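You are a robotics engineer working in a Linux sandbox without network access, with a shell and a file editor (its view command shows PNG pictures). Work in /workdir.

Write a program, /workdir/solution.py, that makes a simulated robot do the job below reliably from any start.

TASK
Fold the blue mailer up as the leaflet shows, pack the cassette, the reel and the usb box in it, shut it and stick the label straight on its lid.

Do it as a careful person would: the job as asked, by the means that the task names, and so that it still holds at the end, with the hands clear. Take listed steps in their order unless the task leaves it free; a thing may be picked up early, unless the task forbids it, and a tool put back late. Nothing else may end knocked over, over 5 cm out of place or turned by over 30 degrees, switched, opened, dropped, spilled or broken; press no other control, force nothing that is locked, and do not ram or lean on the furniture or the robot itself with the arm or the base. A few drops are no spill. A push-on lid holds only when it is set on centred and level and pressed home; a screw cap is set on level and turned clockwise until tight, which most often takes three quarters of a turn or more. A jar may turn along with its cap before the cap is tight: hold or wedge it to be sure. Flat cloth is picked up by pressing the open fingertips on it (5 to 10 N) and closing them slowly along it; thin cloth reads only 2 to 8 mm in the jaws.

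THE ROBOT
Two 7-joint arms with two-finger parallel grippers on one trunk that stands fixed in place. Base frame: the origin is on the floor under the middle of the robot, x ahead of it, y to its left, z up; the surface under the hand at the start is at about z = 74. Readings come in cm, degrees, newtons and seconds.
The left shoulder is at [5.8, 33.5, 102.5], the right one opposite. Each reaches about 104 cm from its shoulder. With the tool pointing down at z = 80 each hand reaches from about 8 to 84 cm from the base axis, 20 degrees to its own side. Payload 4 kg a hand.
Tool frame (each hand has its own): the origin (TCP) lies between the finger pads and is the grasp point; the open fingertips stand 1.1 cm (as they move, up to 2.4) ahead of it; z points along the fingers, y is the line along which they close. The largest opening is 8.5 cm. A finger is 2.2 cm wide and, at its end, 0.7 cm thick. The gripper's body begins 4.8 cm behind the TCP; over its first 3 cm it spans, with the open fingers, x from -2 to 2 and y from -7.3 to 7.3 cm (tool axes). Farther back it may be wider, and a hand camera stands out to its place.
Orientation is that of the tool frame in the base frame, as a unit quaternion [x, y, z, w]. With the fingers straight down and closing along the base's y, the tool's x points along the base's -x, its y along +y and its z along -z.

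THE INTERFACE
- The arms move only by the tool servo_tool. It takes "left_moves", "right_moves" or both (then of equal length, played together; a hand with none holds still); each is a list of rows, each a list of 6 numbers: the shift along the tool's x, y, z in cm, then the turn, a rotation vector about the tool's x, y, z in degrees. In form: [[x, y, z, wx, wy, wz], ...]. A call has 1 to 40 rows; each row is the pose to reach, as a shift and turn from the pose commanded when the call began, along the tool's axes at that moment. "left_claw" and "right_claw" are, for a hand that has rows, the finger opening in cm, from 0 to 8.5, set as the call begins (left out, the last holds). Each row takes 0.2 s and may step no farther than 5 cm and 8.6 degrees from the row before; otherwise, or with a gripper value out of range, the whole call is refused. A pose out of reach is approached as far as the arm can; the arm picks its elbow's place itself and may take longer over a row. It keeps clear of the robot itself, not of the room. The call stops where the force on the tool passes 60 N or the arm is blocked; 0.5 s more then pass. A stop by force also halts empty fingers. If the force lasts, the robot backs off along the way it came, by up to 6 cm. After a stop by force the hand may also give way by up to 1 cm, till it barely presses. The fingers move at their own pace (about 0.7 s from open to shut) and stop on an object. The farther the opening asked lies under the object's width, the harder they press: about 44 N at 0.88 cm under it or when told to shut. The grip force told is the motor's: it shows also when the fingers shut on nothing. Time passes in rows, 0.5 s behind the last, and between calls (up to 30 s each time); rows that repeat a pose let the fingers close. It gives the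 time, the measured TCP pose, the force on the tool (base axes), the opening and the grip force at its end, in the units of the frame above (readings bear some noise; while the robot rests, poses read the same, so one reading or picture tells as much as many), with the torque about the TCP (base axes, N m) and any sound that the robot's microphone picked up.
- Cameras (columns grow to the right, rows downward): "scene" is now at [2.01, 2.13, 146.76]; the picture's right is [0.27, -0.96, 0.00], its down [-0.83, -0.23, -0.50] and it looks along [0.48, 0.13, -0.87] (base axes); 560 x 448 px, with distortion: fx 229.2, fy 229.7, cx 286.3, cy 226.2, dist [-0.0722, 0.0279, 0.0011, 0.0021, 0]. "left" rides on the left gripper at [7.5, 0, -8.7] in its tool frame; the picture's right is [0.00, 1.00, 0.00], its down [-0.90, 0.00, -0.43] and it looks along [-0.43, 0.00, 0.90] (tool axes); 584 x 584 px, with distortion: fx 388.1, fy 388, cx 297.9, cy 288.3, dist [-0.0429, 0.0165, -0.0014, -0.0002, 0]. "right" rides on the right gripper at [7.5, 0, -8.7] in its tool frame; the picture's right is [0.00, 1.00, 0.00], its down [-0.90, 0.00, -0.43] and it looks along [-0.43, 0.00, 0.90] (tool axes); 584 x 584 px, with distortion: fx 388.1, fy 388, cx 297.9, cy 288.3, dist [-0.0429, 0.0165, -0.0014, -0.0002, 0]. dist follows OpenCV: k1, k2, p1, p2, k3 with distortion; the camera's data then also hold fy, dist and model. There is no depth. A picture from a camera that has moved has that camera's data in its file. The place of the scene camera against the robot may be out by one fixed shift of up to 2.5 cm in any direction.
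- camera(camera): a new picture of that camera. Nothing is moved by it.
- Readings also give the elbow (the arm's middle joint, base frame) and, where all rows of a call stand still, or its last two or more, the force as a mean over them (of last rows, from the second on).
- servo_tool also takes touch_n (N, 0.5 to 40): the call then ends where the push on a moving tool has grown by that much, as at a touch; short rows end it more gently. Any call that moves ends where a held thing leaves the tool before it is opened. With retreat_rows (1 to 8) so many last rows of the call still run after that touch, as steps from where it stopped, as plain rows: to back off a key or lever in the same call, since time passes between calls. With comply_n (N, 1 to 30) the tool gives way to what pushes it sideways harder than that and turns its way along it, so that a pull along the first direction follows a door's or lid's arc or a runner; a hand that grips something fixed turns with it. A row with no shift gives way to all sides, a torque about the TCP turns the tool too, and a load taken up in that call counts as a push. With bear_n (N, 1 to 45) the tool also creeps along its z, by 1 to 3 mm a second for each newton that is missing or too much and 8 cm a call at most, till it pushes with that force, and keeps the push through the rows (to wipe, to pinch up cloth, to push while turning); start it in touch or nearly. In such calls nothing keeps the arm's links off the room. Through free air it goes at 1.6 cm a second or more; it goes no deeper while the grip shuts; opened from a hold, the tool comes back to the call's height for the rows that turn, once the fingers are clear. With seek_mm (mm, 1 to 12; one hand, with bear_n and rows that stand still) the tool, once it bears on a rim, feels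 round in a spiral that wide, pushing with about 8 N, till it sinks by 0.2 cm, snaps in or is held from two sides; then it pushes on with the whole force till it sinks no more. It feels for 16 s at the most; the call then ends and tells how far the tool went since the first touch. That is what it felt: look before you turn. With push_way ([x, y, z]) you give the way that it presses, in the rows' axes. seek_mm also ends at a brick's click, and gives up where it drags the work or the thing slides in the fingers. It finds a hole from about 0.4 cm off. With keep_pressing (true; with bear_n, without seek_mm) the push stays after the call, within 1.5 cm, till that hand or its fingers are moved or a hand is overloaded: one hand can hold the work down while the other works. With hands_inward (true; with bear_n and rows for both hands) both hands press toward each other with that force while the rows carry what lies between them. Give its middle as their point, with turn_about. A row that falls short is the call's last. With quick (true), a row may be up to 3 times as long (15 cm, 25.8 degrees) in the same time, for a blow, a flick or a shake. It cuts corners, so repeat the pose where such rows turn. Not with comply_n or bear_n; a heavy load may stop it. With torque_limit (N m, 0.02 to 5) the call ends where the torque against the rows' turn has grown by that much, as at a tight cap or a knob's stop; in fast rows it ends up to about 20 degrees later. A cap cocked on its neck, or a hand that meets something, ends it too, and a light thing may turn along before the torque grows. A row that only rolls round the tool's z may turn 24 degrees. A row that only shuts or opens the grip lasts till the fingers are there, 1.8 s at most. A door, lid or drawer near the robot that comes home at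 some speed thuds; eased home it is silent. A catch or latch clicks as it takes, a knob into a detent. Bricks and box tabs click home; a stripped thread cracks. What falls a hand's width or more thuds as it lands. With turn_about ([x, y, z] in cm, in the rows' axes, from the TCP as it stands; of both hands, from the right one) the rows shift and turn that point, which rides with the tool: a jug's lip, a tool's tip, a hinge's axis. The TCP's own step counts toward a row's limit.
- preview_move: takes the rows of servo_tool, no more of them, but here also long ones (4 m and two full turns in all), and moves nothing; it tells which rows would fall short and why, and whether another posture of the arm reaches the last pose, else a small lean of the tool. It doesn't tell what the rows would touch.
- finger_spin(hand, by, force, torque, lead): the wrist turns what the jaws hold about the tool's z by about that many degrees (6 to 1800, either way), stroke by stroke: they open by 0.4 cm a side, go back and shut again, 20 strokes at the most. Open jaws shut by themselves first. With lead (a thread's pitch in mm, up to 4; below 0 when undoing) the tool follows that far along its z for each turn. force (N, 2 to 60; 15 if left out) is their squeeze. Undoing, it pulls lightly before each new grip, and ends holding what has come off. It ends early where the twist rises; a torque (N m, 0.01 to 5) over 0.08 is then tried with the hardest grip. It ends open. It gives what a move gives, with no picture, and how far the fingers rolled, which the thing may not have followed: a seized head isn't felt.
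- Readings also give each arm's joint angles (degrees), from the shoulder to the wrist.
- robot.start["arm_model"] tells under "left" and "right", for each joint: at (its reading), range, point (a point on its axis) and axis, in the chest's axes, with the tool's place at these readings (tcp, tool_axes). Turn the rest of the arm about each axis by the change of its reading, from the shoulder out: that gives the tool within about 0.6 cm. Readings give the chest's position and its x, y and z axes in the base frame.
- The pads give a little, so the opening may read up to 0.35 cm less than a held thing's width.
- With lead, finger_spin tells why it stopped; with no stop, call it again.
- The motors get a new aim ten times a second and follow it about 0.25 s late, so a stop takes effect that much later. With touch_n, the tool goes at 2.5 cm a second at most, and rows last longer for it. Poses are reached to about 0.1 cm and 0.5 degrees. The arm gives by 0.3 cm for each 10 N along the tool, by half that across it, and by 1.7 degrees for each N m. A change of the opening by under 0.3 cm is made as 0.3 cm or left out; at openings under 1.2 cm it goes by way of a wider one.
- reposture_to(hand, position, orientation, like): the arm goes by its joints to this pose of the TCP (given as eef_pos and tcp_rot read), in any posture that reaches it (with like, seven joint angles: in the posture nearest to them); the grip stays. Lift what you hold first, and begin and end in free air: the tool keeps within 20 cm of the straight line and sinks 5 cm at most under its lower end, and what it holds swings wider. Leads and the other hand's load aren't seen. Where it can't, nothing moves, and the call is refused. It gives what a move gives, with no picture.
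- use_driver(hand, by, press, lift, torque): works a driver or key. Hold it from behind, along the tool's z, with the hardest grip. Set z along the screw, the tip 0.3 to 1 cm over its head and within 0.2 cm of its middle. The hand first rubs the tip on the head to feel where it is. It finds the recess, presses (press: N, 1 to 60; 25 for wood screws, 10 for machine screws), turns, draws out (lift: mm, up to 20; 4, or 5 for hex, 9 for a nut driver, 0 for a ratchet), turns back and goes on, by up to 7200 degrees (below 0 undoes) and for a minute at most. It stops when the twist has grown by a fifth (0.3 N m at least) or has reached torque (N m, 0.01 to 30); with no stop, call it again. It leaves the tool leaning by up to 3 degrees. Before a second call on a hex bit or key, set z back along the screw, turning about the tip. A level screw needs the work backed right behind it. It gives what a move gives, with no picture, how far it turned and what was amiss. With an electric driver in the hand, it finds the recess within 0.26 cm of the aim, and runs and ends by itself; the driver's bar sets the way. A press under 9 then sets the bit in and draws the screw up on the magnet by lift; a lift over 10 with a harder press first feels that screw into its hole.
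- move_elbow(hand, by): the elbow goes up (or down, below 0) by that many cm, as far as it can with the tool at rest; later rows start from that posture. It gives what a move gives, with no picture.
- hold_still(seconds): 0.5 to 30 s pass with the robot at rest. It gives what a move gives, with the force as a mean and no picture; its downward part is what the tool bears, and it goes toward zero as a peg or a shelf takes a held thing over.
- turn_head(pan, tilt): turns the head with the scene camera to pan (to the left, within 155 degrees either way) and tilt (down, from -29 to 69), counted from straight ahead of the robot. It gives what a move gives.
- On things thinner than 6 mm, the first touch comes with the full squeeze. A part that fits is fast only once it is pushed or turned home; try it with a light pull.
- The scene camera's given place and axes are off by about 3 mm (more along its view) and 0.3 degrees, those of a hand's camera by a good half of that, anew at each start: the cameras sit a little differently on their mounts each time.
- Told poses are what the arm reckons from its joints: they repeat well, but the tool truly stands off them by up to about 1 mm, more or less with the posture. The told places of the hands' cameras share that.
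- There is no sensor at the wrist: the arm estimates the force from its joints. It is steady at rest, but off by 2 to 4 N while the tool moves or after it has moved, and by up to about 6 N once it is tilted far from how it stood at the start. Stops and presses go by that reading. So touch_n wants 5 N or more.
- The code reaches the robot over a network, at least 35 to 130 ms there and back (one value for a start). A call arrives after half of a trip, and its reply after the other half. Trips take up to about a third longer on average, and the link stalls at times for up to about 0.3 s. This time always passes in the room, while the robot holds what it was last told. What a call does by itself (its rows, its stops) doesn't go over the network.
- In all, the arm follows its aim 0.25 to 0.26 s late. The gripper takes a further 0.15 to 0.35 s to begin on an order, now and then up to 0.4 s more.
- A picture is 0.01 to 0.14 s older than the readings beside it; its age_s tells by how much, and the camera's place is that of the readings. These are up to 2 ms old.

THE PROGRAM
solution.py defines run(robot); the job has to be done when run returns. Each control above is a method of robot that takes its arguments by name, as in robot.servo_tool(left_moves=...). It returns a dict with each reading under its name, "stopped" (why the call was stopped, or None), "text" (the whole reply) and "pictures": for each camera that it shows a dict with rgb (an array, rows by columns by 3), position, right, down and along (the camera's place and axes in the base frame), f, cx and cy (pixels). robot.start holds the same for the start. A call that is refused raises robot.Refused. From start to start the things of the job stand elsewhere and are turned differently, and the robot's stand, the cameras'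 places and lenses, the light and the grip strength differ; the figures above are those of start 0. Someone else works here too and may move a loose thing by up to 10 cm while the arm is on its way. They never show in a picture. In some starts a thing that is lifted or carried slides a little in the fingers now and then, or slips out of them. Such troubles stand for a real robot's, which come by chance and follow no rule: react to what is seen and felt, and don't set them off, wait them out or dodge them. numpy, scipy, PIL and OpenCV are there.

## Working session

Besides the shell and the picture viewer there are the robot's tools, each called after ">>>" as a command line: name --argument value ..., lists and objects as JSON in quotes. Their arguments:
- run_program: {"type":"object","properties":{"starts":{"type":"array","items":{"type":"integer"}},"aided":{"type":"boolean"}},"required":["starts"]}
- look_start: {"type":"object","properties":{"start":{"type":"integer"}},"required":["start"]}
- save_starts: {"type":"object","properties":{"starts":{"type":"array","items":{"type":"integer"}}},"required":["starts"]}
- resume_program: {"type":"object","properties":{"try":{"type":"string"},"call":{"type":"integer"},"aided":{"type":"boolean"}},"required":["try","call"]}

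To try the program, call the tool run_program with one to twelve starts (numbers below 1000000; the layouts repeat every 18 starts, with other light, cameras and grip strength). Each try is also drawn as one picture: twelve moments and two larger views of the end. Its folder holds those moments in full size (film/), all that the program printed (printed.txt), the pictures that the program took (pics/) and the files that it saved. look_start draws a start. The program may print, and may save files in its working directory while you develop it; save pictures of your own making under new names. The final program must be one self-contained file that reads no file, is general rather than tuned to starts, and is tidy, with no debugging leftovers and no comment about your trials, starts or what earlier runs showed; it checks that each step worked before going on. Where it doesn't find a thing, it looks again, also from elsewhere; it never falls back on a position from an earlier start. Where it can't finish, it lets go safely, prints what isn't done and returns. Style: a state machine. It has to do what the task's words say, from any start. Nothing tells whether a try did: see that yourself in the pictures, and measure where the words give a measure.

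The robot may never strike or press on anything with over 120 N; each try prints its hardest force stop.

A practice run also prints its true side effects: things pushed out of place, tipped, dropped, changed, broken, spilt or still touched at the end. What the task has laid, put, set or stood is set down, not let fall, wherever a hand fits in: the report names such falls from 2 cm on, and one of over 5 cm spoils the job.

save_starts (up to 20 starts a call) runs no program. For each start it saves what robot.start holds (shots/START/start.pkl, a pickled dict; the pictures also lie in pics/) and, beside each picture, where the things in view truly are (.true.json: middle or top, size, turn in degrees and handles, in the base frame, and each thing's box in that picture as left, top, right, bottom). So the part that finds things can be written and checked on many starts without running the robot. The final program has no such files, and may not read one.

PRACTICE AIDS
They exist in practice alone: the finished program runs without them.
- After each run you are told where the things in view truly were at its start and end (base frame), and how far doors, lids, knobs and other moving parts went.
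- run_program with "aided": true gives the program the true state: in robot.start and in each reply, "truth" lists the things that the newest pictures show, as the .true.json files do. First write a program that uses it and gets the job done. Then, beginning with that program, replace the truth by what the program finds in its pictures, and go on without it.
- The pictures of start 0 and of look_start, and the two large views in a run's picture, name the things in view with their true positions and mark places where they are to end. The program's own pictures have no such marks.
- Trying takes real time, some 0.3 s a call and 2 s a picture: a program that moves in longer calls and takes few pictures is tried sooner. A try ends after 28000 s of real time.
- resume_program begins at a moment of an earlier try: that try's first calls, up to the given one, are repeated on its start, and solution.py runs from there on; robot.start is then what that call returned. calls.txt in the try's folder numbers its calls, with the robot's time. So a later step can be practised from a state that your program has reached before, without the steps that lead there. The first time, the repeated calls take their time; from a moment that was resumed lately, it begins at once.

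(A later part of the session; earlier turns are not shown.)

```bash
cd /workdir; sed -n 1,330p src/h_job.py
```

```text
class Job(Worker):
    """The states. Each checks on the last look whether its step is done and then names the next; else it does the step and looks."""

    def survey(self):
        """find the mailer, the table and the label"""
        b = self.hands
        b.turn_head(3)
        self.go_home()
        scene = self.view('scene')
        M = search_mailer(scene, Mailer(50, 0, 0), np.arange(26, 76, 2.0), np.arange(-36, 32, 2.0), range(0, 360, 8), 1.6)
        M = search_mailer(scene, M, M.x + np.arange(-2, 2.1, 0.5), M.y + np.arange(-2, 2.1, 0.5), M.yaw + np.arange(-6, 7, 2), 0.6)
        rough, _ = fit_mailer([scene], M, {})
        views = []
        for hand, s in SIDE.items():
            for camera in 180, 90 * s:
                b.go(hand, viewing(hand, rough.point(*PIVOT), 35, (-6, -6 * s), camera), rest=1)
                views.append(self.view(hand))
            b.go(hand, b.raised(hand, 32), HOME[hand])
        M = search_mailer(views[0], rough, rough.x + np.arange(-4, 4.1, 0.5), rough.y + np.arange(-4, 4.1, 0.5), [rough.yaw], 0.6)
        M, _ = fit_mailer(views, M, {})
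        self.trims['scene'][:3] += scene.axes.T @ vec(M.x - rough.x, M.y - rough.y, 0)
        for _ in range(2):
            M, share = fit_mailer([scene] + views, M, {}, calibrate=True)
        if share < 0.7:
            raise Failed('the flat mailer was not found')
        self.mailer, self.table = M, Table(scene, M)
        self.places = self.table.places()
        return self.arrange,

    def arrange(self):
        """clear the items away and turn the blank square to the robot"""
        if not self.scene or len(self.items) < len(ITEMS):
            self.find_items()
            return self.arrange,
        if self.off_place(self.places[0], 1.0):
            path, hit = plan_slide(self.mailer, self.places[0], self.table, self.items)
        else:
            path, hit = pivot_of(self.mailer)[None], [name for name in self.items if self.in_the_way(name)]
        if hit:
            self.park(hit[0], path)
        elif len(path) > 1:
            self.slide(path)
        else:
            self.parked = {name: middle for name, (middle, _) in self.items.items()}
            self.scene = self.lifted = None
            return self.open_up,
        return self.arrange,

    def clear_way(self, state):
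        """move aside what has come into the hands' way"""
        self.find_items()
        for name in filter(self.in_the_way, list(self.items)):
            self.park(name, pivot_of(self.mailer)[None])
        self.scene = self.lifted = None
        return state

    def in_the_way(self, name):
        """Whether an item that has no place yet, or has left it, lies where the hands will work or won't get at it once the box stands."""
        item = self.items[name]
        if name in self.parked and np.linalg.norm(item[0] - self.parked[name]) < 2:
            return False
        return work_gaps((self.mailer, self.places[1]), rim_of(name, *item)).min() < 0.2 or not best_grasp(name, *item, self.solids(name, self.places[1]), worst=20)

    def park(self, name, path):
        b = self.hands
        grasp = best_grasp(name, *self.items[name], self.solids(name)) or (0, 4, 0)
        solids = self.solids(name, self.places[1])
        for middle, yaw in parking_places(name, path, (mailer_at(path[-1]), self.places[1]), self.table, self.items):
            camera = best_grasp(name, middle, yaw, solids, grasp[1:2], (0,), 15)
            if camera:
                break
        else:
            raise Failed(f'there is no free place for the {name}')
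        pitch, extra = self.take(name)
        p, R = holding(middle, camera[0], pitch, 0, name)
        start = b.aim['right']
        b.go('right', (start[0] + 3.5 * UP, start[1]), self.beside(start, 4), self.beside((p, R), 4), (p + 3.5 * UP, R), (p + (1 + extra) * UP, R), step=3)
        self.set_down((p + extra * UP, R))
        b.go('right', (p - 12 * R[:, 2], R))
        self.items[name] = middle, yaw
        self.parked = {**self.parked, name: middle} if len(path) == 1 else {}
        self.go_home()
        self.scene = self.view('scene')

    def slide(self, path):
        """Moves the flat blank along as much of the path as the hands reach, caged by a fingertip in two opposite nooks."""
        b = self.hands
        count, nook = stroke(path)

        def fingers(hand, pivot, z, out=0.0):
            M, at = mailer_at(pivot), SIDE[hand] * nook
            return M.tip_at(*(at + out * np.sign(at))[:2], z, M.tool(0, 0, -90 * np.sign(at[1])))
        first, last = path[0], path[count - 1]
        b.both(*[[b.raised(h, 22), fingers(h, first, 22, 0.8), fingers(h, first, 1.5, 0.8), fingers(h, first, 0.4, 0.8), fingers(h, first, -0.2, 0.8)] for h in SIDE], (0, 0), rest=2)
        z = {hand: self.floor(hand) - 0.12 for hand in SIDE}
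        b.both(*[[fingers(h, first, z[h], 0.8)] + [fingers(h, pivot, z[h]) for pivot in path[:count]] for h in SIDE], step=10, rest=1)
        b.both(*[[fingers(h, last, z[h], 0.5), fingers(h, last, 3, 0.5), fingers(h, last, 18)] for h in SIDE])
        self.items = {name: item for name, item in self.items.items() if not rides(self.mailer, item[0])}
        self.mailer = mailer_at(last)
        self.look()

    def open_up(self):
        """get the lid and the front wall off the table"""
        b, M = self.hands, self.mailer
        if M.folds['back'] > 6 and M.folds['front'] > 12:
            return self.back_wall,
        self.expected = {'front': 22, 'base': 11, 'back': 11}
        far, near, R = M.tool(30, 0, 90), M.tool(0, 0), M.tool(0, -ramp(M.x, (43, 47), (22, 30)))
        flat = M.folded({'front': 0, 'back': 0})
        b.both([M.tip_at(-6, -13, 15, near), M.tip_at(-2.6, -14.2, 5, near)], [M.tip_at(14, 6, 20, far), M.tip_at(-2.6, 9, 8, far)])
        self.hold('right', -2.6, 9, far, 28, (0, -5))
        if M.folds['back'] <= 6:
            edge = lambda a: flat.folded({'base': a}).edge_push('front', -2.6, -12.12, (1, 0), near, 0.05)
            self.pry('left', edge, M.way(0, 1), 12, (1, 2, 3.5, 5.5, 8, 11, 15, 20, 25, 30, 36, 42))
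            b.go('left', M.tip_at(-2.6, -12, 12, near))
        arc = lambda a: flat.folded({'front': a}).edge_push('front', -3.5, -12.12, (1, 0), R, 2.0)
        b.go('left', M.tip_at(-3.5, -15, 9, near), M.tip_at(-3.5, -15, 4, R), M.tip_at(-3.5, -14, 0.2, R), arc(28), step=3)
        self.let_go('right', M.tip_at(-2.6, 9, 4, far), M.tip_at(4, 1, 4, far))
        self.hold('right', 4, 0, far)
        b.go('left', *map(arc, (35, 42, 52)), rest=3)
        b.go('left', arc(38), M.tip_at(-3.5, -16, 3, R), M.tip_at(-6, -15, 10, R))
        self.let_go('right', M.tip_at(6, 0, 12, far))
        self.look()
        return self.open_up,

    def behind_lid(self, hand):
        """The way from beside the box to behind its standing lid."""
        M, s = self.mailer, SIDE[hand]
        return [M.tip_at(22 * s, 0, 17, M.tool(30 * s, 0, -90 - 90 * s)), M.tip_at(22 * s, 8, 15, M.tool(40 * s, 10, 90)), M.tip_at(19 * s, 16, 14, M.tool(55 * s, 20, 90))]

    def back_wall(self):
        """fold the back wall up"""
        b, M = self.hands, self.mailer
        now = M.folds['back']
        if now > 80:
            return self.front_wall,
        self.expected = {'base': 0, 'back': 92, 'lid': -20, 'left back ear': -43, 'right back ear': -43}
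        square = Mailer(M.x, M.y, -90)
        tilt = ramp(self.table.far - M.point(7.8, 25.5)[0], (2.5, 4.5, 10.5), (-25, -19, -8))
        aside = lambda pose, up: (pose[0] + square.way(5, 0, up), pose[1])

        def raise_lid(a, low=False):
            lean, camera = (45, -110) if low else (52, ramp(a, (30, 70), (130, 90)))
            R = square.tool(lean, ramp(a, (20, 80), (tilt, 16)), camera)
            return M.folded({'back': a, 'lid': 0, 'tuck': 0}).edge_push('tuck', 7.8, 25.5, (0, 1), R, 2.4 if low else 2.8)

        def push_lid(a, height=5.4):
            R = M.tool(ramp(a, (112, 140), (50, 15)), ramp(a, (90, 120, 140), (20, 8, 12)), 90)
            return M.folded({'back': a, 'lid': -max(0, a - 128) * 1.1}).face_push('back', ramp(a, (112, 140), (6.5, 3.5)), 5.65 + height, R)
        holder = M.tool(-10, -41)
        self.hold('left', -4, -3.3, holder, via=[M.tip_at(-6, -4, 9, holder), M.tip_at(-4, -3.3, 4, holder)])
        if now < 22:
            start = raise_lid(now - 4, True)
            b.go('right', M.tip_at(17, 12, 20, start[1]), aside(start, 8), aside(start, 3))
            b.go('right', aside(start, 0), touch_n=18)
            b.go('right', *[raise_lid(a, True) for a in (*np.arange(now - 4, 60, 6), 64)], rest=5)
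            b.go('right', *[raise_lid(a, True) for a in (52, 40, 28, 18)], aside(raise_lid(18, True), 0), aside(raise_lid(18, True), 8))
            now = 24
        start = raise_lid(now - 7)
        b.go('right', b.raised('right', 16), aside(start, 8), aside(start, 0))
        b.go('right', *map(raise_lid, np.arange(now - 7, 81, 6)), push_lid(86, 17), push_lid(90, 13))
        b.go('right', push_lid(94, 10), push_lid(102, 9), push_lid(110, 7), *map(push_lid, (116, 124, 130, 135, 140, 145, 150, 155, 160, 165)))
        b.wait(3)
        b.go('right', push_lid(171), push_lid(177))
        b.wait(9)
        p, R = push_lid(78, 9)
        b.go('right', *map(push_lid, (165, 150, 135, 120)), push_lid(105, 6), push_lid(92, 7), (p, R), (p + M.way(3, 5, 2), R), *self.behind_lid('right')[::-1])
        self.let_go('left', M.tip_at(-4, -3.3, 4, holder), M.tip_at(-8, -5, 12, holder))
        self.look()
        return self.back_wall,

    def front_wall(self):
        """fold the front wall up"""
        b, M = self.hands, self.mailer
        now = M.folds['front']
        if now > 80:
            return self.ear, 'left', 'front'
        self.expected = {'front': 90, 'left front ear': -43, 'right front ear': -43}
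        holder, low = M.tool(16, -14), M.tool(0, -18)
        self.hold('right', 4.2, 2.4, holder, 25, via=[M.tip_at(6, -2, 14, holder), M.tip_at(4.2, 2, 3, holder)])

        def arc(a):
            return M.folded({'front': a}).edge_push('front', -6.3, -12.12, (1, 0), M.tool(-ramp(a, (30, 90), (0, 10)), -ramp(a, (90, 125), (18, 5))), 1.4)
        b.go('left', M.tip_at(-8, -14.5, 12, low), M.tip_at(-6, -14.5, 5, low), M.tip_at(-6, -14.5, 0.2 + now / 20 * (now > 35), low), *map(arc, [*np.linspace(now + 2, 130, 11), *range(135, 166, 5)]))
        b.wait(3)
        b.go('left', arc(171))
        b.wait(6)
        b.go('left', *map(arc, (160, 150, 135, 115, 95, 75)), M.tip_at(-6, -12, 8, low), M.tip_at(-14, -10, 14, low))
        self.let_go('right', M.tip_at(4.2, 1.5, 6, holder), M.tip_at(7, -2, 14, holder))
        self.look()
        return self.front_wall,

    def ear(self, hand, wall):
        """fold the ears in"""
        b, M, s = self.hands, self.mailer, SIDE[hand]
        ear = f'{hand} {wall} ear'
        now = M.folds[ear]
        if now > 76:
            return (self.ear, hand, 'back') if wall == 'front' else (self.ear, 'right', 'front') if hand == 'left' else (self.square, 'right')

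        self.expected = {ear: 88}

        def arc(a, gap=0.0):
            if wall == 'back':
                R = M.tool(s * ramp(a, (10, 60, 90, 150), (48, 38, 30, 22)), ramp(a, (0, 60, 150), (-13, -10, -14)), -90 - s * ramp(a, (0, 60), (45, 0)))
                x, y = ramp(a, (10, 60), (13.4, 12.8)), ramp(a, (10, 60), (9, 8.4))
            else:
                R = M.tool(s * ramp(a, (0, 90), (8, 20)), ramp(a, (100, 150), (0, 6)))
                x, y = ramp(a, (20, 60), (13.2, 12.8)), -8.4
            return M.folded({ear: a}).face_push(ear, s * x, y, R, gap)
        self.hold_tray(other(hand))
        p, R = arc(now, 1.5)
        b.go(hand, M.tip_at(20 * s, -2, 14, R), (p + M.way(5 * s, 0, 6), R), (p + M.way(2.2 * s, 0, 0.5), R), (p, R), *map(arc, np.arange(now + 6, 148, 13)), arc(154))
        b.wait(5)
        b.go(hand, *map(arc, (140, 125, 105, 85, 70)), M.tip_at(16 * s, 0, 4, M.tool(30 * s, -5)), M.tip_at(18 * s, -3, 14, M.tool(30 * s, -5)))
        self.leave_tray(other(hand))
        self.look()
        return self.ear, hand, wall

    def square(self, side, least=87.5):
        """stand the front and back walls square"""
        b, M = self.hands, self.mailer
        if min(M.folds['back'], M.folds['front']) > least:
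            return self.pry_side, side
        self.expected = {'back': 91, 'front': 90, 'lid': -10}
        self.hold_tray('left')
        if M.folds['back'] <= 89:
            R = M.tool(55, 22, 90)
            push = lambda a, gap=0.0: M.folded({'back': 81 + a / 3, 'lid': -21 + a}).face_push('lid', 6, 20, R, gap)
            clear = M.face_push('lid', 6, 20, R, 2)
            b.go('right', *self.behind_lid('right'), clear, push(10), push(18), push(26), rest=3)
            b.go('right', push(15), push(0, 2), *self.behind_lid('right')[::-1])
        if M.folds['front'] <= 89:
            R = M.tool(28, -4)
            push = lambda a, gap=0.0: M.folded({'front': a}).face_push('front', 7.6, -10.9, R, gap)
            b.go('right', M.tip_at(18, -7, 14, R), M.tip_at(14, -9, 8, R), push(M.folds['front'] - 3, 1.5), push(85), push(93), rest=2)
            b.go('right', push(80, 1.5), M.tip_at(16, -8, 10, R))
        self.leave_tray('left')
        self.look()
        return self.square, side, max(least - 1.5, 82)

    def pry_side(self, hand):
        """get a side wall off the table"""
        b, M, s = self.hands, self.mailer, SIDE[hand]
        outer, top, inner = (f'{hand} {name}' for name in ('outer', 'top', 'inner'))
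        if M.point(22.7 * s, 0, 0, inner)[2] > TABLE + 1.4:
            return self.raise_side, hand
        self.expected = {top: 4, inner: 16}
        self.hold_tray(other(hand))
        R = M.tool(0, 0, 90 + 90 * s)
        b.go(hand, M.tip_at(23 * s, -3, 15, M.tool(0, 0)), M.tip_at(24.5 * s, 0, 10, M.tool(0, 0, -90 - 45 * s)), M.tip_at(24.5 * s, 0, 3, R))
        self.pry(hand, lambda g: M.folded({outer: 0, top: g / 2, inner: g / 2}).edge_push(inner, 22.7 * s, 0, (0, s), R, 0.05), M.way(-s, 0), 11, (2, 5, 9, 14, 21, 28, 36, 44, 52))
        b.go(hand, M.tip_at(25 * s, 0, 6, R), M.tip_at(23 * s, -3, 14, M.tool(0, 0)))
        self.leave_tray(other(hand))
        self.look()
        return self.pry_side, hand

    def raise_side(self, hand):
        """fold a side wall up"""
        b, M, s = self.hands, self.mailer, SIDE[hand]
        outer, top, inner = (f'{hand} {name}' for name in ('outer', 'top', 'inner'))
        if M.folds[outer] > 22:
            return self.roll_side, hand
        self.expected = {outer: 37, top: 4, inner: 18}

        def up(a, overlap=2.0):
            return M.folded({outer: a, top: a / 6, inner: 18 + min(a / 2, 15)}).edge_push(inner, 22.7 * s, 0, (0, s), M.tool(s * ramp(a, (10, 60), (35, 50)), 0), overlap)
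        self.hold_tray(other(hand))
        R = up(0)[1]
        b.go(hand, M.tip_at(25 * s, 0, 14, R), M.tip_at(25 * s, 0, 4, R))
        b.go(hand, M.tip_at(24 * s, 0, 0.25, R), touch_n=18)
        b.go(hand, up(0, 1.4), up(4, 1.5), up(9, 1.7), *map(up, range(16, 73, 8)), rest=5)
        b.go(hand, up(55), up(38), M.tip_at(22 * s, 0, 8, M.tool(55 * s, 0)), M.tip_at(22 * s, -2, 15, M.tool(40 * s, 0)))
        self.leave_tray(other(hand))
        self.look()
        return self.raise_side, hand

    def roll_side(self, hand):
        """roll an inner wall over till its tabs click"""
        b, M, s = self.hands, self.mailer, SIDE[hand]
        walls = outer, top, inner = [f'{hand} {name}' for name in ('outer', 'top', 'inner')]
        a0, t0, i0 = (M.folds[name] for name in walls)
        if 'click' in b.heard and a0 > 82 and t0 + i0 > 145:
            locked, b.heard = dict.fromkeys([*walls, f'{hand} back ear', f'{hand} front ear'], 90), ''
            self.mailer = M.folded(locked)
            self.fixed |= {*locked, *('front', 'back') * (hand == 'left')}
            return (self.make_room,) if hand == 'right' else (self.pack,)
        self.expected, b.heard = dict.fromkeys(walls, 90), b.heard if a0 > 82 else ''

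        # The narrow top strip has to be folded first, by a push close to it: only then do the tabs spring into their slots.
        def lead(g):
            i = max(i0 + 8, 30, g - 97)
            return (90, g - i, i), ramp(g, (min(t0 + i0, 125) + 15, 155), (1.0, 2.1))
        steps = [lead(g) for g in np.linspace(min(t0 + i0, 120) + 15, 138, 10)]
        w = max(self.roll_depth(hand, *step) for step in steps) / 0.93
        arc = [(a0 - 2, 2), *[(a, 0) for a in np.linspace(a0, 90, 8)]]
        rise = [self.rolling(hand, (a, t0 + 2, i0 + 4), ramp(a, (40, 60), (3, 1)), w, 55, gap=gap) for a, gap in arc]
        if t0 + i0 > 75:
            R = rise[0][1]
            tip = vec(0, np.sign(R[:, 1] @ M.way(s, 0)) * w / 2, tip_length(w))
            rise = [M.folded({outer: a}).face_push(outer, 15.5 * s, 2.2, R, gap, tip) for a, gap in arc]
        self.hold_tray(other(hand))
        p, R = rise[0]
        b.go(hand, (p + M.way(2 * s, -2, 10), R), (p + M.way(0.7 * s, 0, 3), R), *rise, claw=w)
        b.go(hand, *[self.rolling(hand, *step, w) for step in steps], step=0.25)
        self.leave_tray(other(hand))
        b.go(hand, *[self.rolling(hand, *lead(g), 1.9) for g in (146, 155)], claw=1.9, step=0.25)
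        b.wait(3)
        b.go(hand, self.rolling(hand, (90, 94, 62), 3.4, 2.5, 0, 22), self.rolling(hand, (90, 90, 70), 4.7, 2.5, 0, 33), claw=2.5, step=0.6)
        return self.lock_side(hand)

    def roll_depth(self, hand, folds, reach):
        """How far inside the upright outer wall a point of the inner wall lies, this far from its crease."""
        S, s = self.mailer.folded({f'{hand} {name}': a for name, a in zip(('outer', 'top', 'inner'), folds)}), SIDE[hand]
        return (S.point((16.5 + reach) * s, 0, 0, f'{hand} inner') - S.point(9.47 * s, 0)) @ S.way(-s, 0)

    def rolling(self, hand, folds, reach, w, lean=None, tilt=10, gap=0.0):
        """The pose with one fingertip on the inner wall. Unless a lean is given, the other one backs the outer wall."""
        S, s = self.mailer.folded({f'{hand} {name}': a for name, a in zip(('outer', 'top', 'inner'), folds)}), SIDE[hand]
        if lean is None:
            lean = np.clip(math.degrees(math.acos(min(1, self.roll_depth(hand, folds, reach) / w))), 0, ramp(sum(folds[1:]), (115, 170), (55, 0)))
        R = turn(S.way(0, 1), s * lean) @ S.tool(0, -tilt)
        y, n = np.sign(R[:, 1] @ S.way(-s, 0)), np.clip(8 * R.T @ S.frame(f'{hand} inner')[0][:, 2], -1, 1)
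        return S.face_push(f'{hand} inner', (16.5 + reach) * s, 2.2, R, gap, vec(1.1 * n[0], y * (w / 2 + 0.7 * max(n[1] * y, 0)), tip_length(w)))

    def lock_side(self, hand):
        """Squeezes the rolled wall to about its thickness, which brings the tabs over their slots, and presses it home with the palm."""
        b, M, s = self.hands, self.mailer, SIDE[hand]
```

```bash
cd /workdir; sed -n 330,624p src/h_job.py
```

```text
        b, M, s = self.hands, self.mailer, SIDE[hand]
        R = M.tool(0, -33)
        p = M.point(9 * s, 2.2, 2.35) - tip_length(1) * R[:, 2]
        down = lambda force: b.pushing(hand, (vec(p[0], p[1], TABLE + 3.4 + 0.4 * (not force)), R), -force * UP)
        b.go(hand, (p, R), claw=1.5, rest=2)
        for w, force in (0.85, 32), (0.8, 42), (0.92, 48), (0.7, 48), (0.97, 48), (0.85, 48):
            b.go(hand, down(0), claw=w, rest=5)
            b.go(hand, down(12), down(force), rest=4)
            if 'click' in b.heard:
                b.go(hand, down(12), claw=1.2, rest=4)
                b.go(hand, down(42), rest=4)
                break
            b.go(hand, down(0), claw=1.5, rest=3)
        b.go(hand, (p, R), claw=2.5 if 'click' in b.heard else 7, rest=3)
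        b.go(hand, (p - 8 * R[:, 2] + 2 * UP, R), (p - 8 * R[:, 2] + M.way(8 * s, 0, 8), R))
        self.look()
        return self.roll_side, hand

    def make_room(self):
        """move the tray so that the left hand gets at its side"""
        if not self.off_place(self.places[1], 1.6):
            return self.square, 'left'
        self.shift('right', self.places[1].folded(self.mailer.folds))
        return self.make_room,

    def pack(self):
        """pack the cassette, the reel and the usb box"""
        b, M = self.hands, self.mailer
        todo = [name for name in PACKING if name not in self.packed]
        if not todo:
            return self.tuck,
        name = todo[0]
        if name not in self.items or not self.scene:
            self.find_items()
            if name == self.lifted and name not in self.items and self.in_box(name):
                self.packed.append(name)
            return self.pack,
        x, layer = PACKING[name]
        pitch, extra = self.take(name)
        middle = M.point(x, 0.35, CARD + (layer + 1) * ITEM_HEIGHT + extra)
        p, R = holding(middle, M.yaw - 90, pitch, 0, name)
        start, over = b.aim['right'], (vec(*p[:2], TABLE + 11) + M.way(0, -pitch / 12), R)
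        b.go('right', (start[0] + 3.5 * UP, start[1]), self.beside(start, 4), self.beside(over, 5), self.beside(over, 9.6), over, step=3)
        self.set_down((p, R), 2.2)
        self.packed.append(name)
        del self.items[name]
        if name == 'usb box':
            R = M.tool(0, -4)
            b.go('right', M.tip_at(x, 0.35, 3.2, R))
            b.go('right', M.tip_at(1.2, 0.35, 3.2, R), claw=0, rest=3)
            b.go('right', M.tip_at(1.2, 0.35, 1, R), M.tip_at(-1.7, 0.35, 1, R), M.tip_at(-0.7, 0.35, 1, R), step=1.5)
        b.go('right', (b.aim['right'][0] - 9 * R[:, 2], R))
        self.look()
        return self.pack,

    def tuck(self):
        """fold the lid's tuck flap"""
        b, M = self.hands, self.mailer
        now = M.folds['tuck']
        if now > 52:
            return self.wing, 'right'
        self.expected = {'tuck': 64}

        def pinch(a, out=0.0):
            S = M.folded({'tuck': a})
            P = S.frame('tuck')[0]
            R = facing(-P[:, 0] * math.cos(0.4) - P[:, 1] * math.sin(0.4), P[:, 1])
            return S.point(5.2, 25.3, CARD / 2, 'tuck') - (tip_length(0.3) + out) * R[:, 2], R
        self.grip_wall('left')
        b.go('right', M.tip_at(18, 2, 20, M.tool(40, 0, 180)), pinch(now, 6), pinch(now), claw=3.5)
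        b.go('right', pinch(now), claw=0, rest=3)
        b.go('right', *map(pinch, np.arange(now + 7, 110, 7)), pinch(110))
        b.wait(5)
        b.go('right', *map(pinch, np.linspace(110, 68, 6)))
        b.go('right', pinch(68), claw=2.5, rest=3)
        b.go('right', pinch(68, 6), pinch(68, 11))
        self.leave_wall('left')
        self.look()
        return self.tuck,

    def wing(self, hand):
        """fold the lid's wings"""
        b, M, s = self.hands, self.mailer, SIDE[hand]
        wing = f'{hand} wing'
        now = M.folds[wing]
        if now > 92:
            return (self.wing, 'left') if hand == 'right' else (self.shut,)
        self.expected = {wing: 101}
        out, up, front = (M.frame('lid')[0] * (s, 1, 1)).T
        R = facing(-0.8 * out - 0.3 * front - 0.52 * up, up)
        y = np.sign(R[:, 1] @ front)

        def sweep(a, reach, w, gap=0.0):
            S = M.folded({wing: a})
            n = R.T @ S.frame(wing)[0][:, 2]
            return S.face_push(wing, (8.18 + reach) * s, 18.2, R, gap + 1.1 * abs(n[0]), tip=vec(0, y * (w / 2 + 0.7 * (n[1] * y > 0)), tip_length(w)))
        away = lambda p: (p + 12 * out + 9 * front + 3 * UP, M.tool(40 * s, 0, 90 + 90 * s))
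        self.grip_wall(other(hand))
        p, _ = sweep(now, 4.6, 5.6, 2.5 if now < 45 else 1)
        b.go(hand, away(p), (p + 3.5 * out + UP, R), (p, R), claw=5.6)
        b.go(hand, *[sweep(a, ramp(a, (45, 100), (4.6, 4.2)), 5.6) for a in np.arange(now, 108, 14)], sweep(114, 4.2, 5.6))
        closing = [(128, 3.8, 4), (143, 3.4, 2.4), (158, 3.2, 1.3)]
        for a, reach, w in closing:
            b.go(hand, sweep(a, reach, w), claw=w, rest=1)
        b.wait(6)
        for a, reach, w in closing[1::-1]:
            b.go(hand, sweep(a, reach, w), claw=w)
        p, _ = sweep(90, 4.2, 5.6)
        b.go(hand, sweep(110, 4.2, 5.6), (p, R), (p + 5 * out, R), away(p), claw=5.6)
        self.leave_wall(other(hand))
        self.look()
        return self.wing, hand

    def shut(self):
        """shut the lid with its flaps inside"""
        b, M = self.hands, self.mailer
        now = M.folds['lid']
        if now + M.folds['back'] > 177:
            return self.fetch_label,
        if M.x < self.places[1].x - 3.5:
            self.push_back(Mailer(self.places[1].x, M.y, wrap(-90, M.yaw), M.folds))
            return self.shut,
        self.expected = {'lid': 90, 'tuck': 88}

        def straddle(lid, up=0.0):
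            S = M.folded({'lid': lid, 'tuck': ramp(lid, (35, 53), (107, 123))})
            R = M.tool(0, -ramp(lid, (-12, 30, 60), (-7, 8, 22)), 180)
            across = R[:, 1] * np.sign(R[:, 1] @ M.way(0, -1))
            back, fore = S.frame('lid')[0], S.frame('tuck')[0]
            a, c = (S.point(0, 23.06, CARD / 2, 'lid') - P[:, 2] * CARD / 2 for P in (back, fore))
            down = np.linalg.lstsq(np.array([back[:, 1], fore[:, 1]]).T, 4.7 * across - (c - a), rcond=None)[0][0]
            return a - down * back[:, 1] + across * 4.7 / 2 - (tip_length(4.7) + up) * R[:, 2], R

        def push(lid, w):
            R = M.tool(0, -ramp(lid, (65, 85), (22, 0)), 180)
            return M.folded({'lid': lid}).face_push('lid', 0, 19.4, R, tip=vec(0, np.sign(R[:, 1] @ M.way(0, 1)) * w / 2, tip_length(w)))
        R = M.tool(-38, 24, 90)
        stop = lambda gap, z=2.5: (M.point(0, 5.8 + gap, z) - R @ corner(R, M.way(0, -1)), R)
        around = [M.tip_at(-20, 0, 20, M.tool(-25, 0, 0)), M.tip_at(-15, 10, 17, M.tool(-35, 15, 70)), M.tip_at(-7, 11, 9, R), stop(3.5, 4), stop(1.5)]
        p, Rp = straddle(now - 3, 5.5)
        b.go('right', (p + M.way(14, -3, 2), M.tool(15, 0, 180)), (p, Rp), straddle(now - 3, 3), claw=4.7)
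        b.go('right', straddle(now - 3), step=1)
        b.go('right', *map(straddle, np.arange(now + 2, 33, 5)), straddle(max(now, 35)))
        b.go('left', *around)
        b.go('left', stop(-0.1), step=1, rest=1)
        b.go('right', *map(straddle, range(38, 67, 2)), step=0.2)
        b.go('right', push(66, 5.8), claw=5.8, rest=2)
        b.go('right', push(69, 5.8), push(72, 5.8))
        b.go('right', push(72, 7), claw=7, rest=2)
        b.go('right', *[push(lid, 7) for lid in (76, 80, 83, 86, 90, 92)], b.pushing('right', push(92, 7), -10 * UP), rest=1)
        b.wait(6)
        p, Rp = push(90, 7)
        b.go('right', (p + 5 * UP, Rp), (p + M.way(10, 0, 12), Rp))
        b.go('left', *around[::-1])
        self.look()
        return self.shut,

    def by_feeder(self):
        return label_grip(vec(48, max(self.mailer.y + 8, 0), TABLE + 19), -85, self.skew)

    def holds_label(self):
        return 0.015 < self.hands.opening('right') < 0.2

    def label_on_feeder(self, middle, yaw):
        view = self.view('left')
        middle, yaw, score = fit_label(view, view.dark, middle, yaw)
        if score < 0.3:
            raise Failed('the label was not seen on the feeder')
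        return middle, yaw

    def fetch_label(self):
        """take the label off the feeder"""
        b = self.hands
        if self.holds_label():
            return self.lay_label,
        self.go_home()
        found = self.table.label_place(self.view('scene'))
        if not found:
            b.turn_head(25)
            found = self.table.label_place(self.view('scene'))
            b.turn_head(3)
        if not found:
            raise Failed('the label was not found')
        b.go('left', viewing('left', found[0], 38, (0, -8), -135), rest=1)
        middle, yaw = self.label_on_feeder(*found)
        self.skew = float(np.clip(-100 - yaw, -8, 0))
        grip = lambda up, out=0.0: label_grip(middle + up * UP, yaw, self.skew, out=out)
        b.go('right', self.by_feeder(), grip(10, 4.5), claw=2.6, rest=1)
        middle, yaw = self.label_on_feeder(middle, yaw)
        b.go('right', grip(8, 4.5), grip(0.4, 4.5), grip(0.4), touch_n=12, rest=1)
        b.go('right', grip(0.7), claw=0, rest=7)
        if not self.holds_label():
            raise Failed('the fingers did not get the label alone')
        b.go('right', grip(8), step=0.7)
        b.go('right', grip(10), self.by_feeder(), step=2, rest=1)
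        b.go('left', b.raised('left', 34), HOME['left'])
        return self.lay_label,

    def label_on_lid(self, height):
        """How far the left hand's camera sees the label, this high over the lid, shifted and turned from where it belongs."""
        M, view = self.mailer, self.view('left')
        goal = M.point(*LABEL_AT) + height * UP
        middle, yaw, score = fit_label(view, view.blue, goal, M.yaw)
        if score < 0.3:
            raise Failed('the label is not seen on the lid')
        return middle - goal, yaw - M.yaw

    def over_label(self):
        return viewing('left', self.mailer.point(*LABEL_AT), 26, (-6, 10), -120)

    def lay_label(self):
        """lay the label straight on the lid"""
        b, M = self.hands, self.mailer
        if not self.holds_label():
            return (self.rub_label,) if self.laid else (self.fetch_label,)
        middle, yaw = M.point(*LABEL_AT), M.yaw
        grip = lambda up, roll=0.0, out=0.0: label_grip(middle + (1 + up) * UP, yaw, self.skew, roll, out)
        b.both([self.over_label()], [grip(9), grip(9, 14)], step=3, rest=3)
        for last in False, False, True:
            b.go('right', grip(6, 14), step=2)
            b.go('right', grip(1, 14), grip(0.4, 7), grip(0), step=0.6, rest=2)
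            off, turned = self.label_on_lid(0.65)
            if last or (np.linalg.norm(off) < 0.35 and abs(turned) < 2):
                break
            b.go('right', grip(1, 14), grip(6, 14), step=1)
            middle, yaw = middle - off, yaw - turned
        R = M.tool(-20, 5, 0)
        on = M.tip_at(1, 0.5, LABEL_AT[2], R)
        b.go('left', (on[0] + 8 * UP, R), (on[0] + 2 * UP, R))
        b.press('left', on, -UP, 10)
        self.laid = True
        b.go('right', grip(0.4), claw=1.2, rest=5)
        b.go('right', grip(0.4, 0, 5), step=0.7)
        b.go('right', grip(10, 0, 8))
        self.let_go('left', (on[0] + 10 * UP, R))
        self.look()
        return self.rub_label,

    def rub_label(self):
        """rub the label down"""
        b, M = self.hands, self.mailer
        left, right, (x, _, z) = M.tool(-35, 0), M.tool(35, 0), LABEL_AT
        on = M.tip_at(-6.5, 0, z, left)
        b.go('left', (on[0] + 8 * UP, left), (on[0] + UP, left))
        z += (b.press('left', on, -UP, 16) - on[0])[2]
        for y in 0, 1.8, -1.8, 3.5, -3.5:
            start, end = (M.tip_at(x + dx, y, z, right) for dx in (-4.3, 4.6))
            b.go('right', (start[0] + 2 * UP, right))
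            b.go('right', start, *[b.pushing('right', pose, -8 * UP) for pose in (start, start, end, end)], step=1.2)
            b.go('right', (end[0] + 2 * UP, right))
        b.go('right', b.raised('right', 16))
        self.let_go('left', (on[0] + 10 * UP, left))
        self.expected = {'lid': 90}
        self.look()
        return self.finish,

    def finish(self):
        """check the lid and the label, and stand clear"""
        M = self.mailer
        if M.folds['lid'] + M.folds['back'] < 175:
            return self.rub_label,
        self.hands.go('left', self.over_label(), rest=1)
        off, turned = self.label_on_lid(0)
        self.go_home()
        if np.linalg.norm(off) > 1 or abs(turned) > 5:
            print('Not done: the label does not lie straight in its place on the lid.')
        return None

    def recover(self, state):
        """get the hands clear and find the mailer again"""
        self.scene = None
        self.back_off()
        self.go_home()
        if self.mailer:
            self.look()
        if state[0] == self.clear_way:
            return state[1]
        return (self.clear_way, state) if state[0] in (self.back_wall, self.pry_side, self.raise_side) else state


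def run(robot):
    job = Job(robot)
    state, visits = (job.survey,), Counter()
    while state:
        step, *args = state
        visits[state] += 1
        if visits[state] > (16 if step in (job.arrange, job.pack, job.recover) else 7):
            print(f'Not done: could not {step.__doc__}; the steps after it were left out.')
            return
        try:
            state = step(*args)
        except (Failed, robot.Refused, ValueError, IndexError) as trouble:  # the last two: a picture held nothing to measure
            print(f'Trying to {step.__doc__}: {trouble}')
            if step != job.recover:
                state = job.recover, state
```

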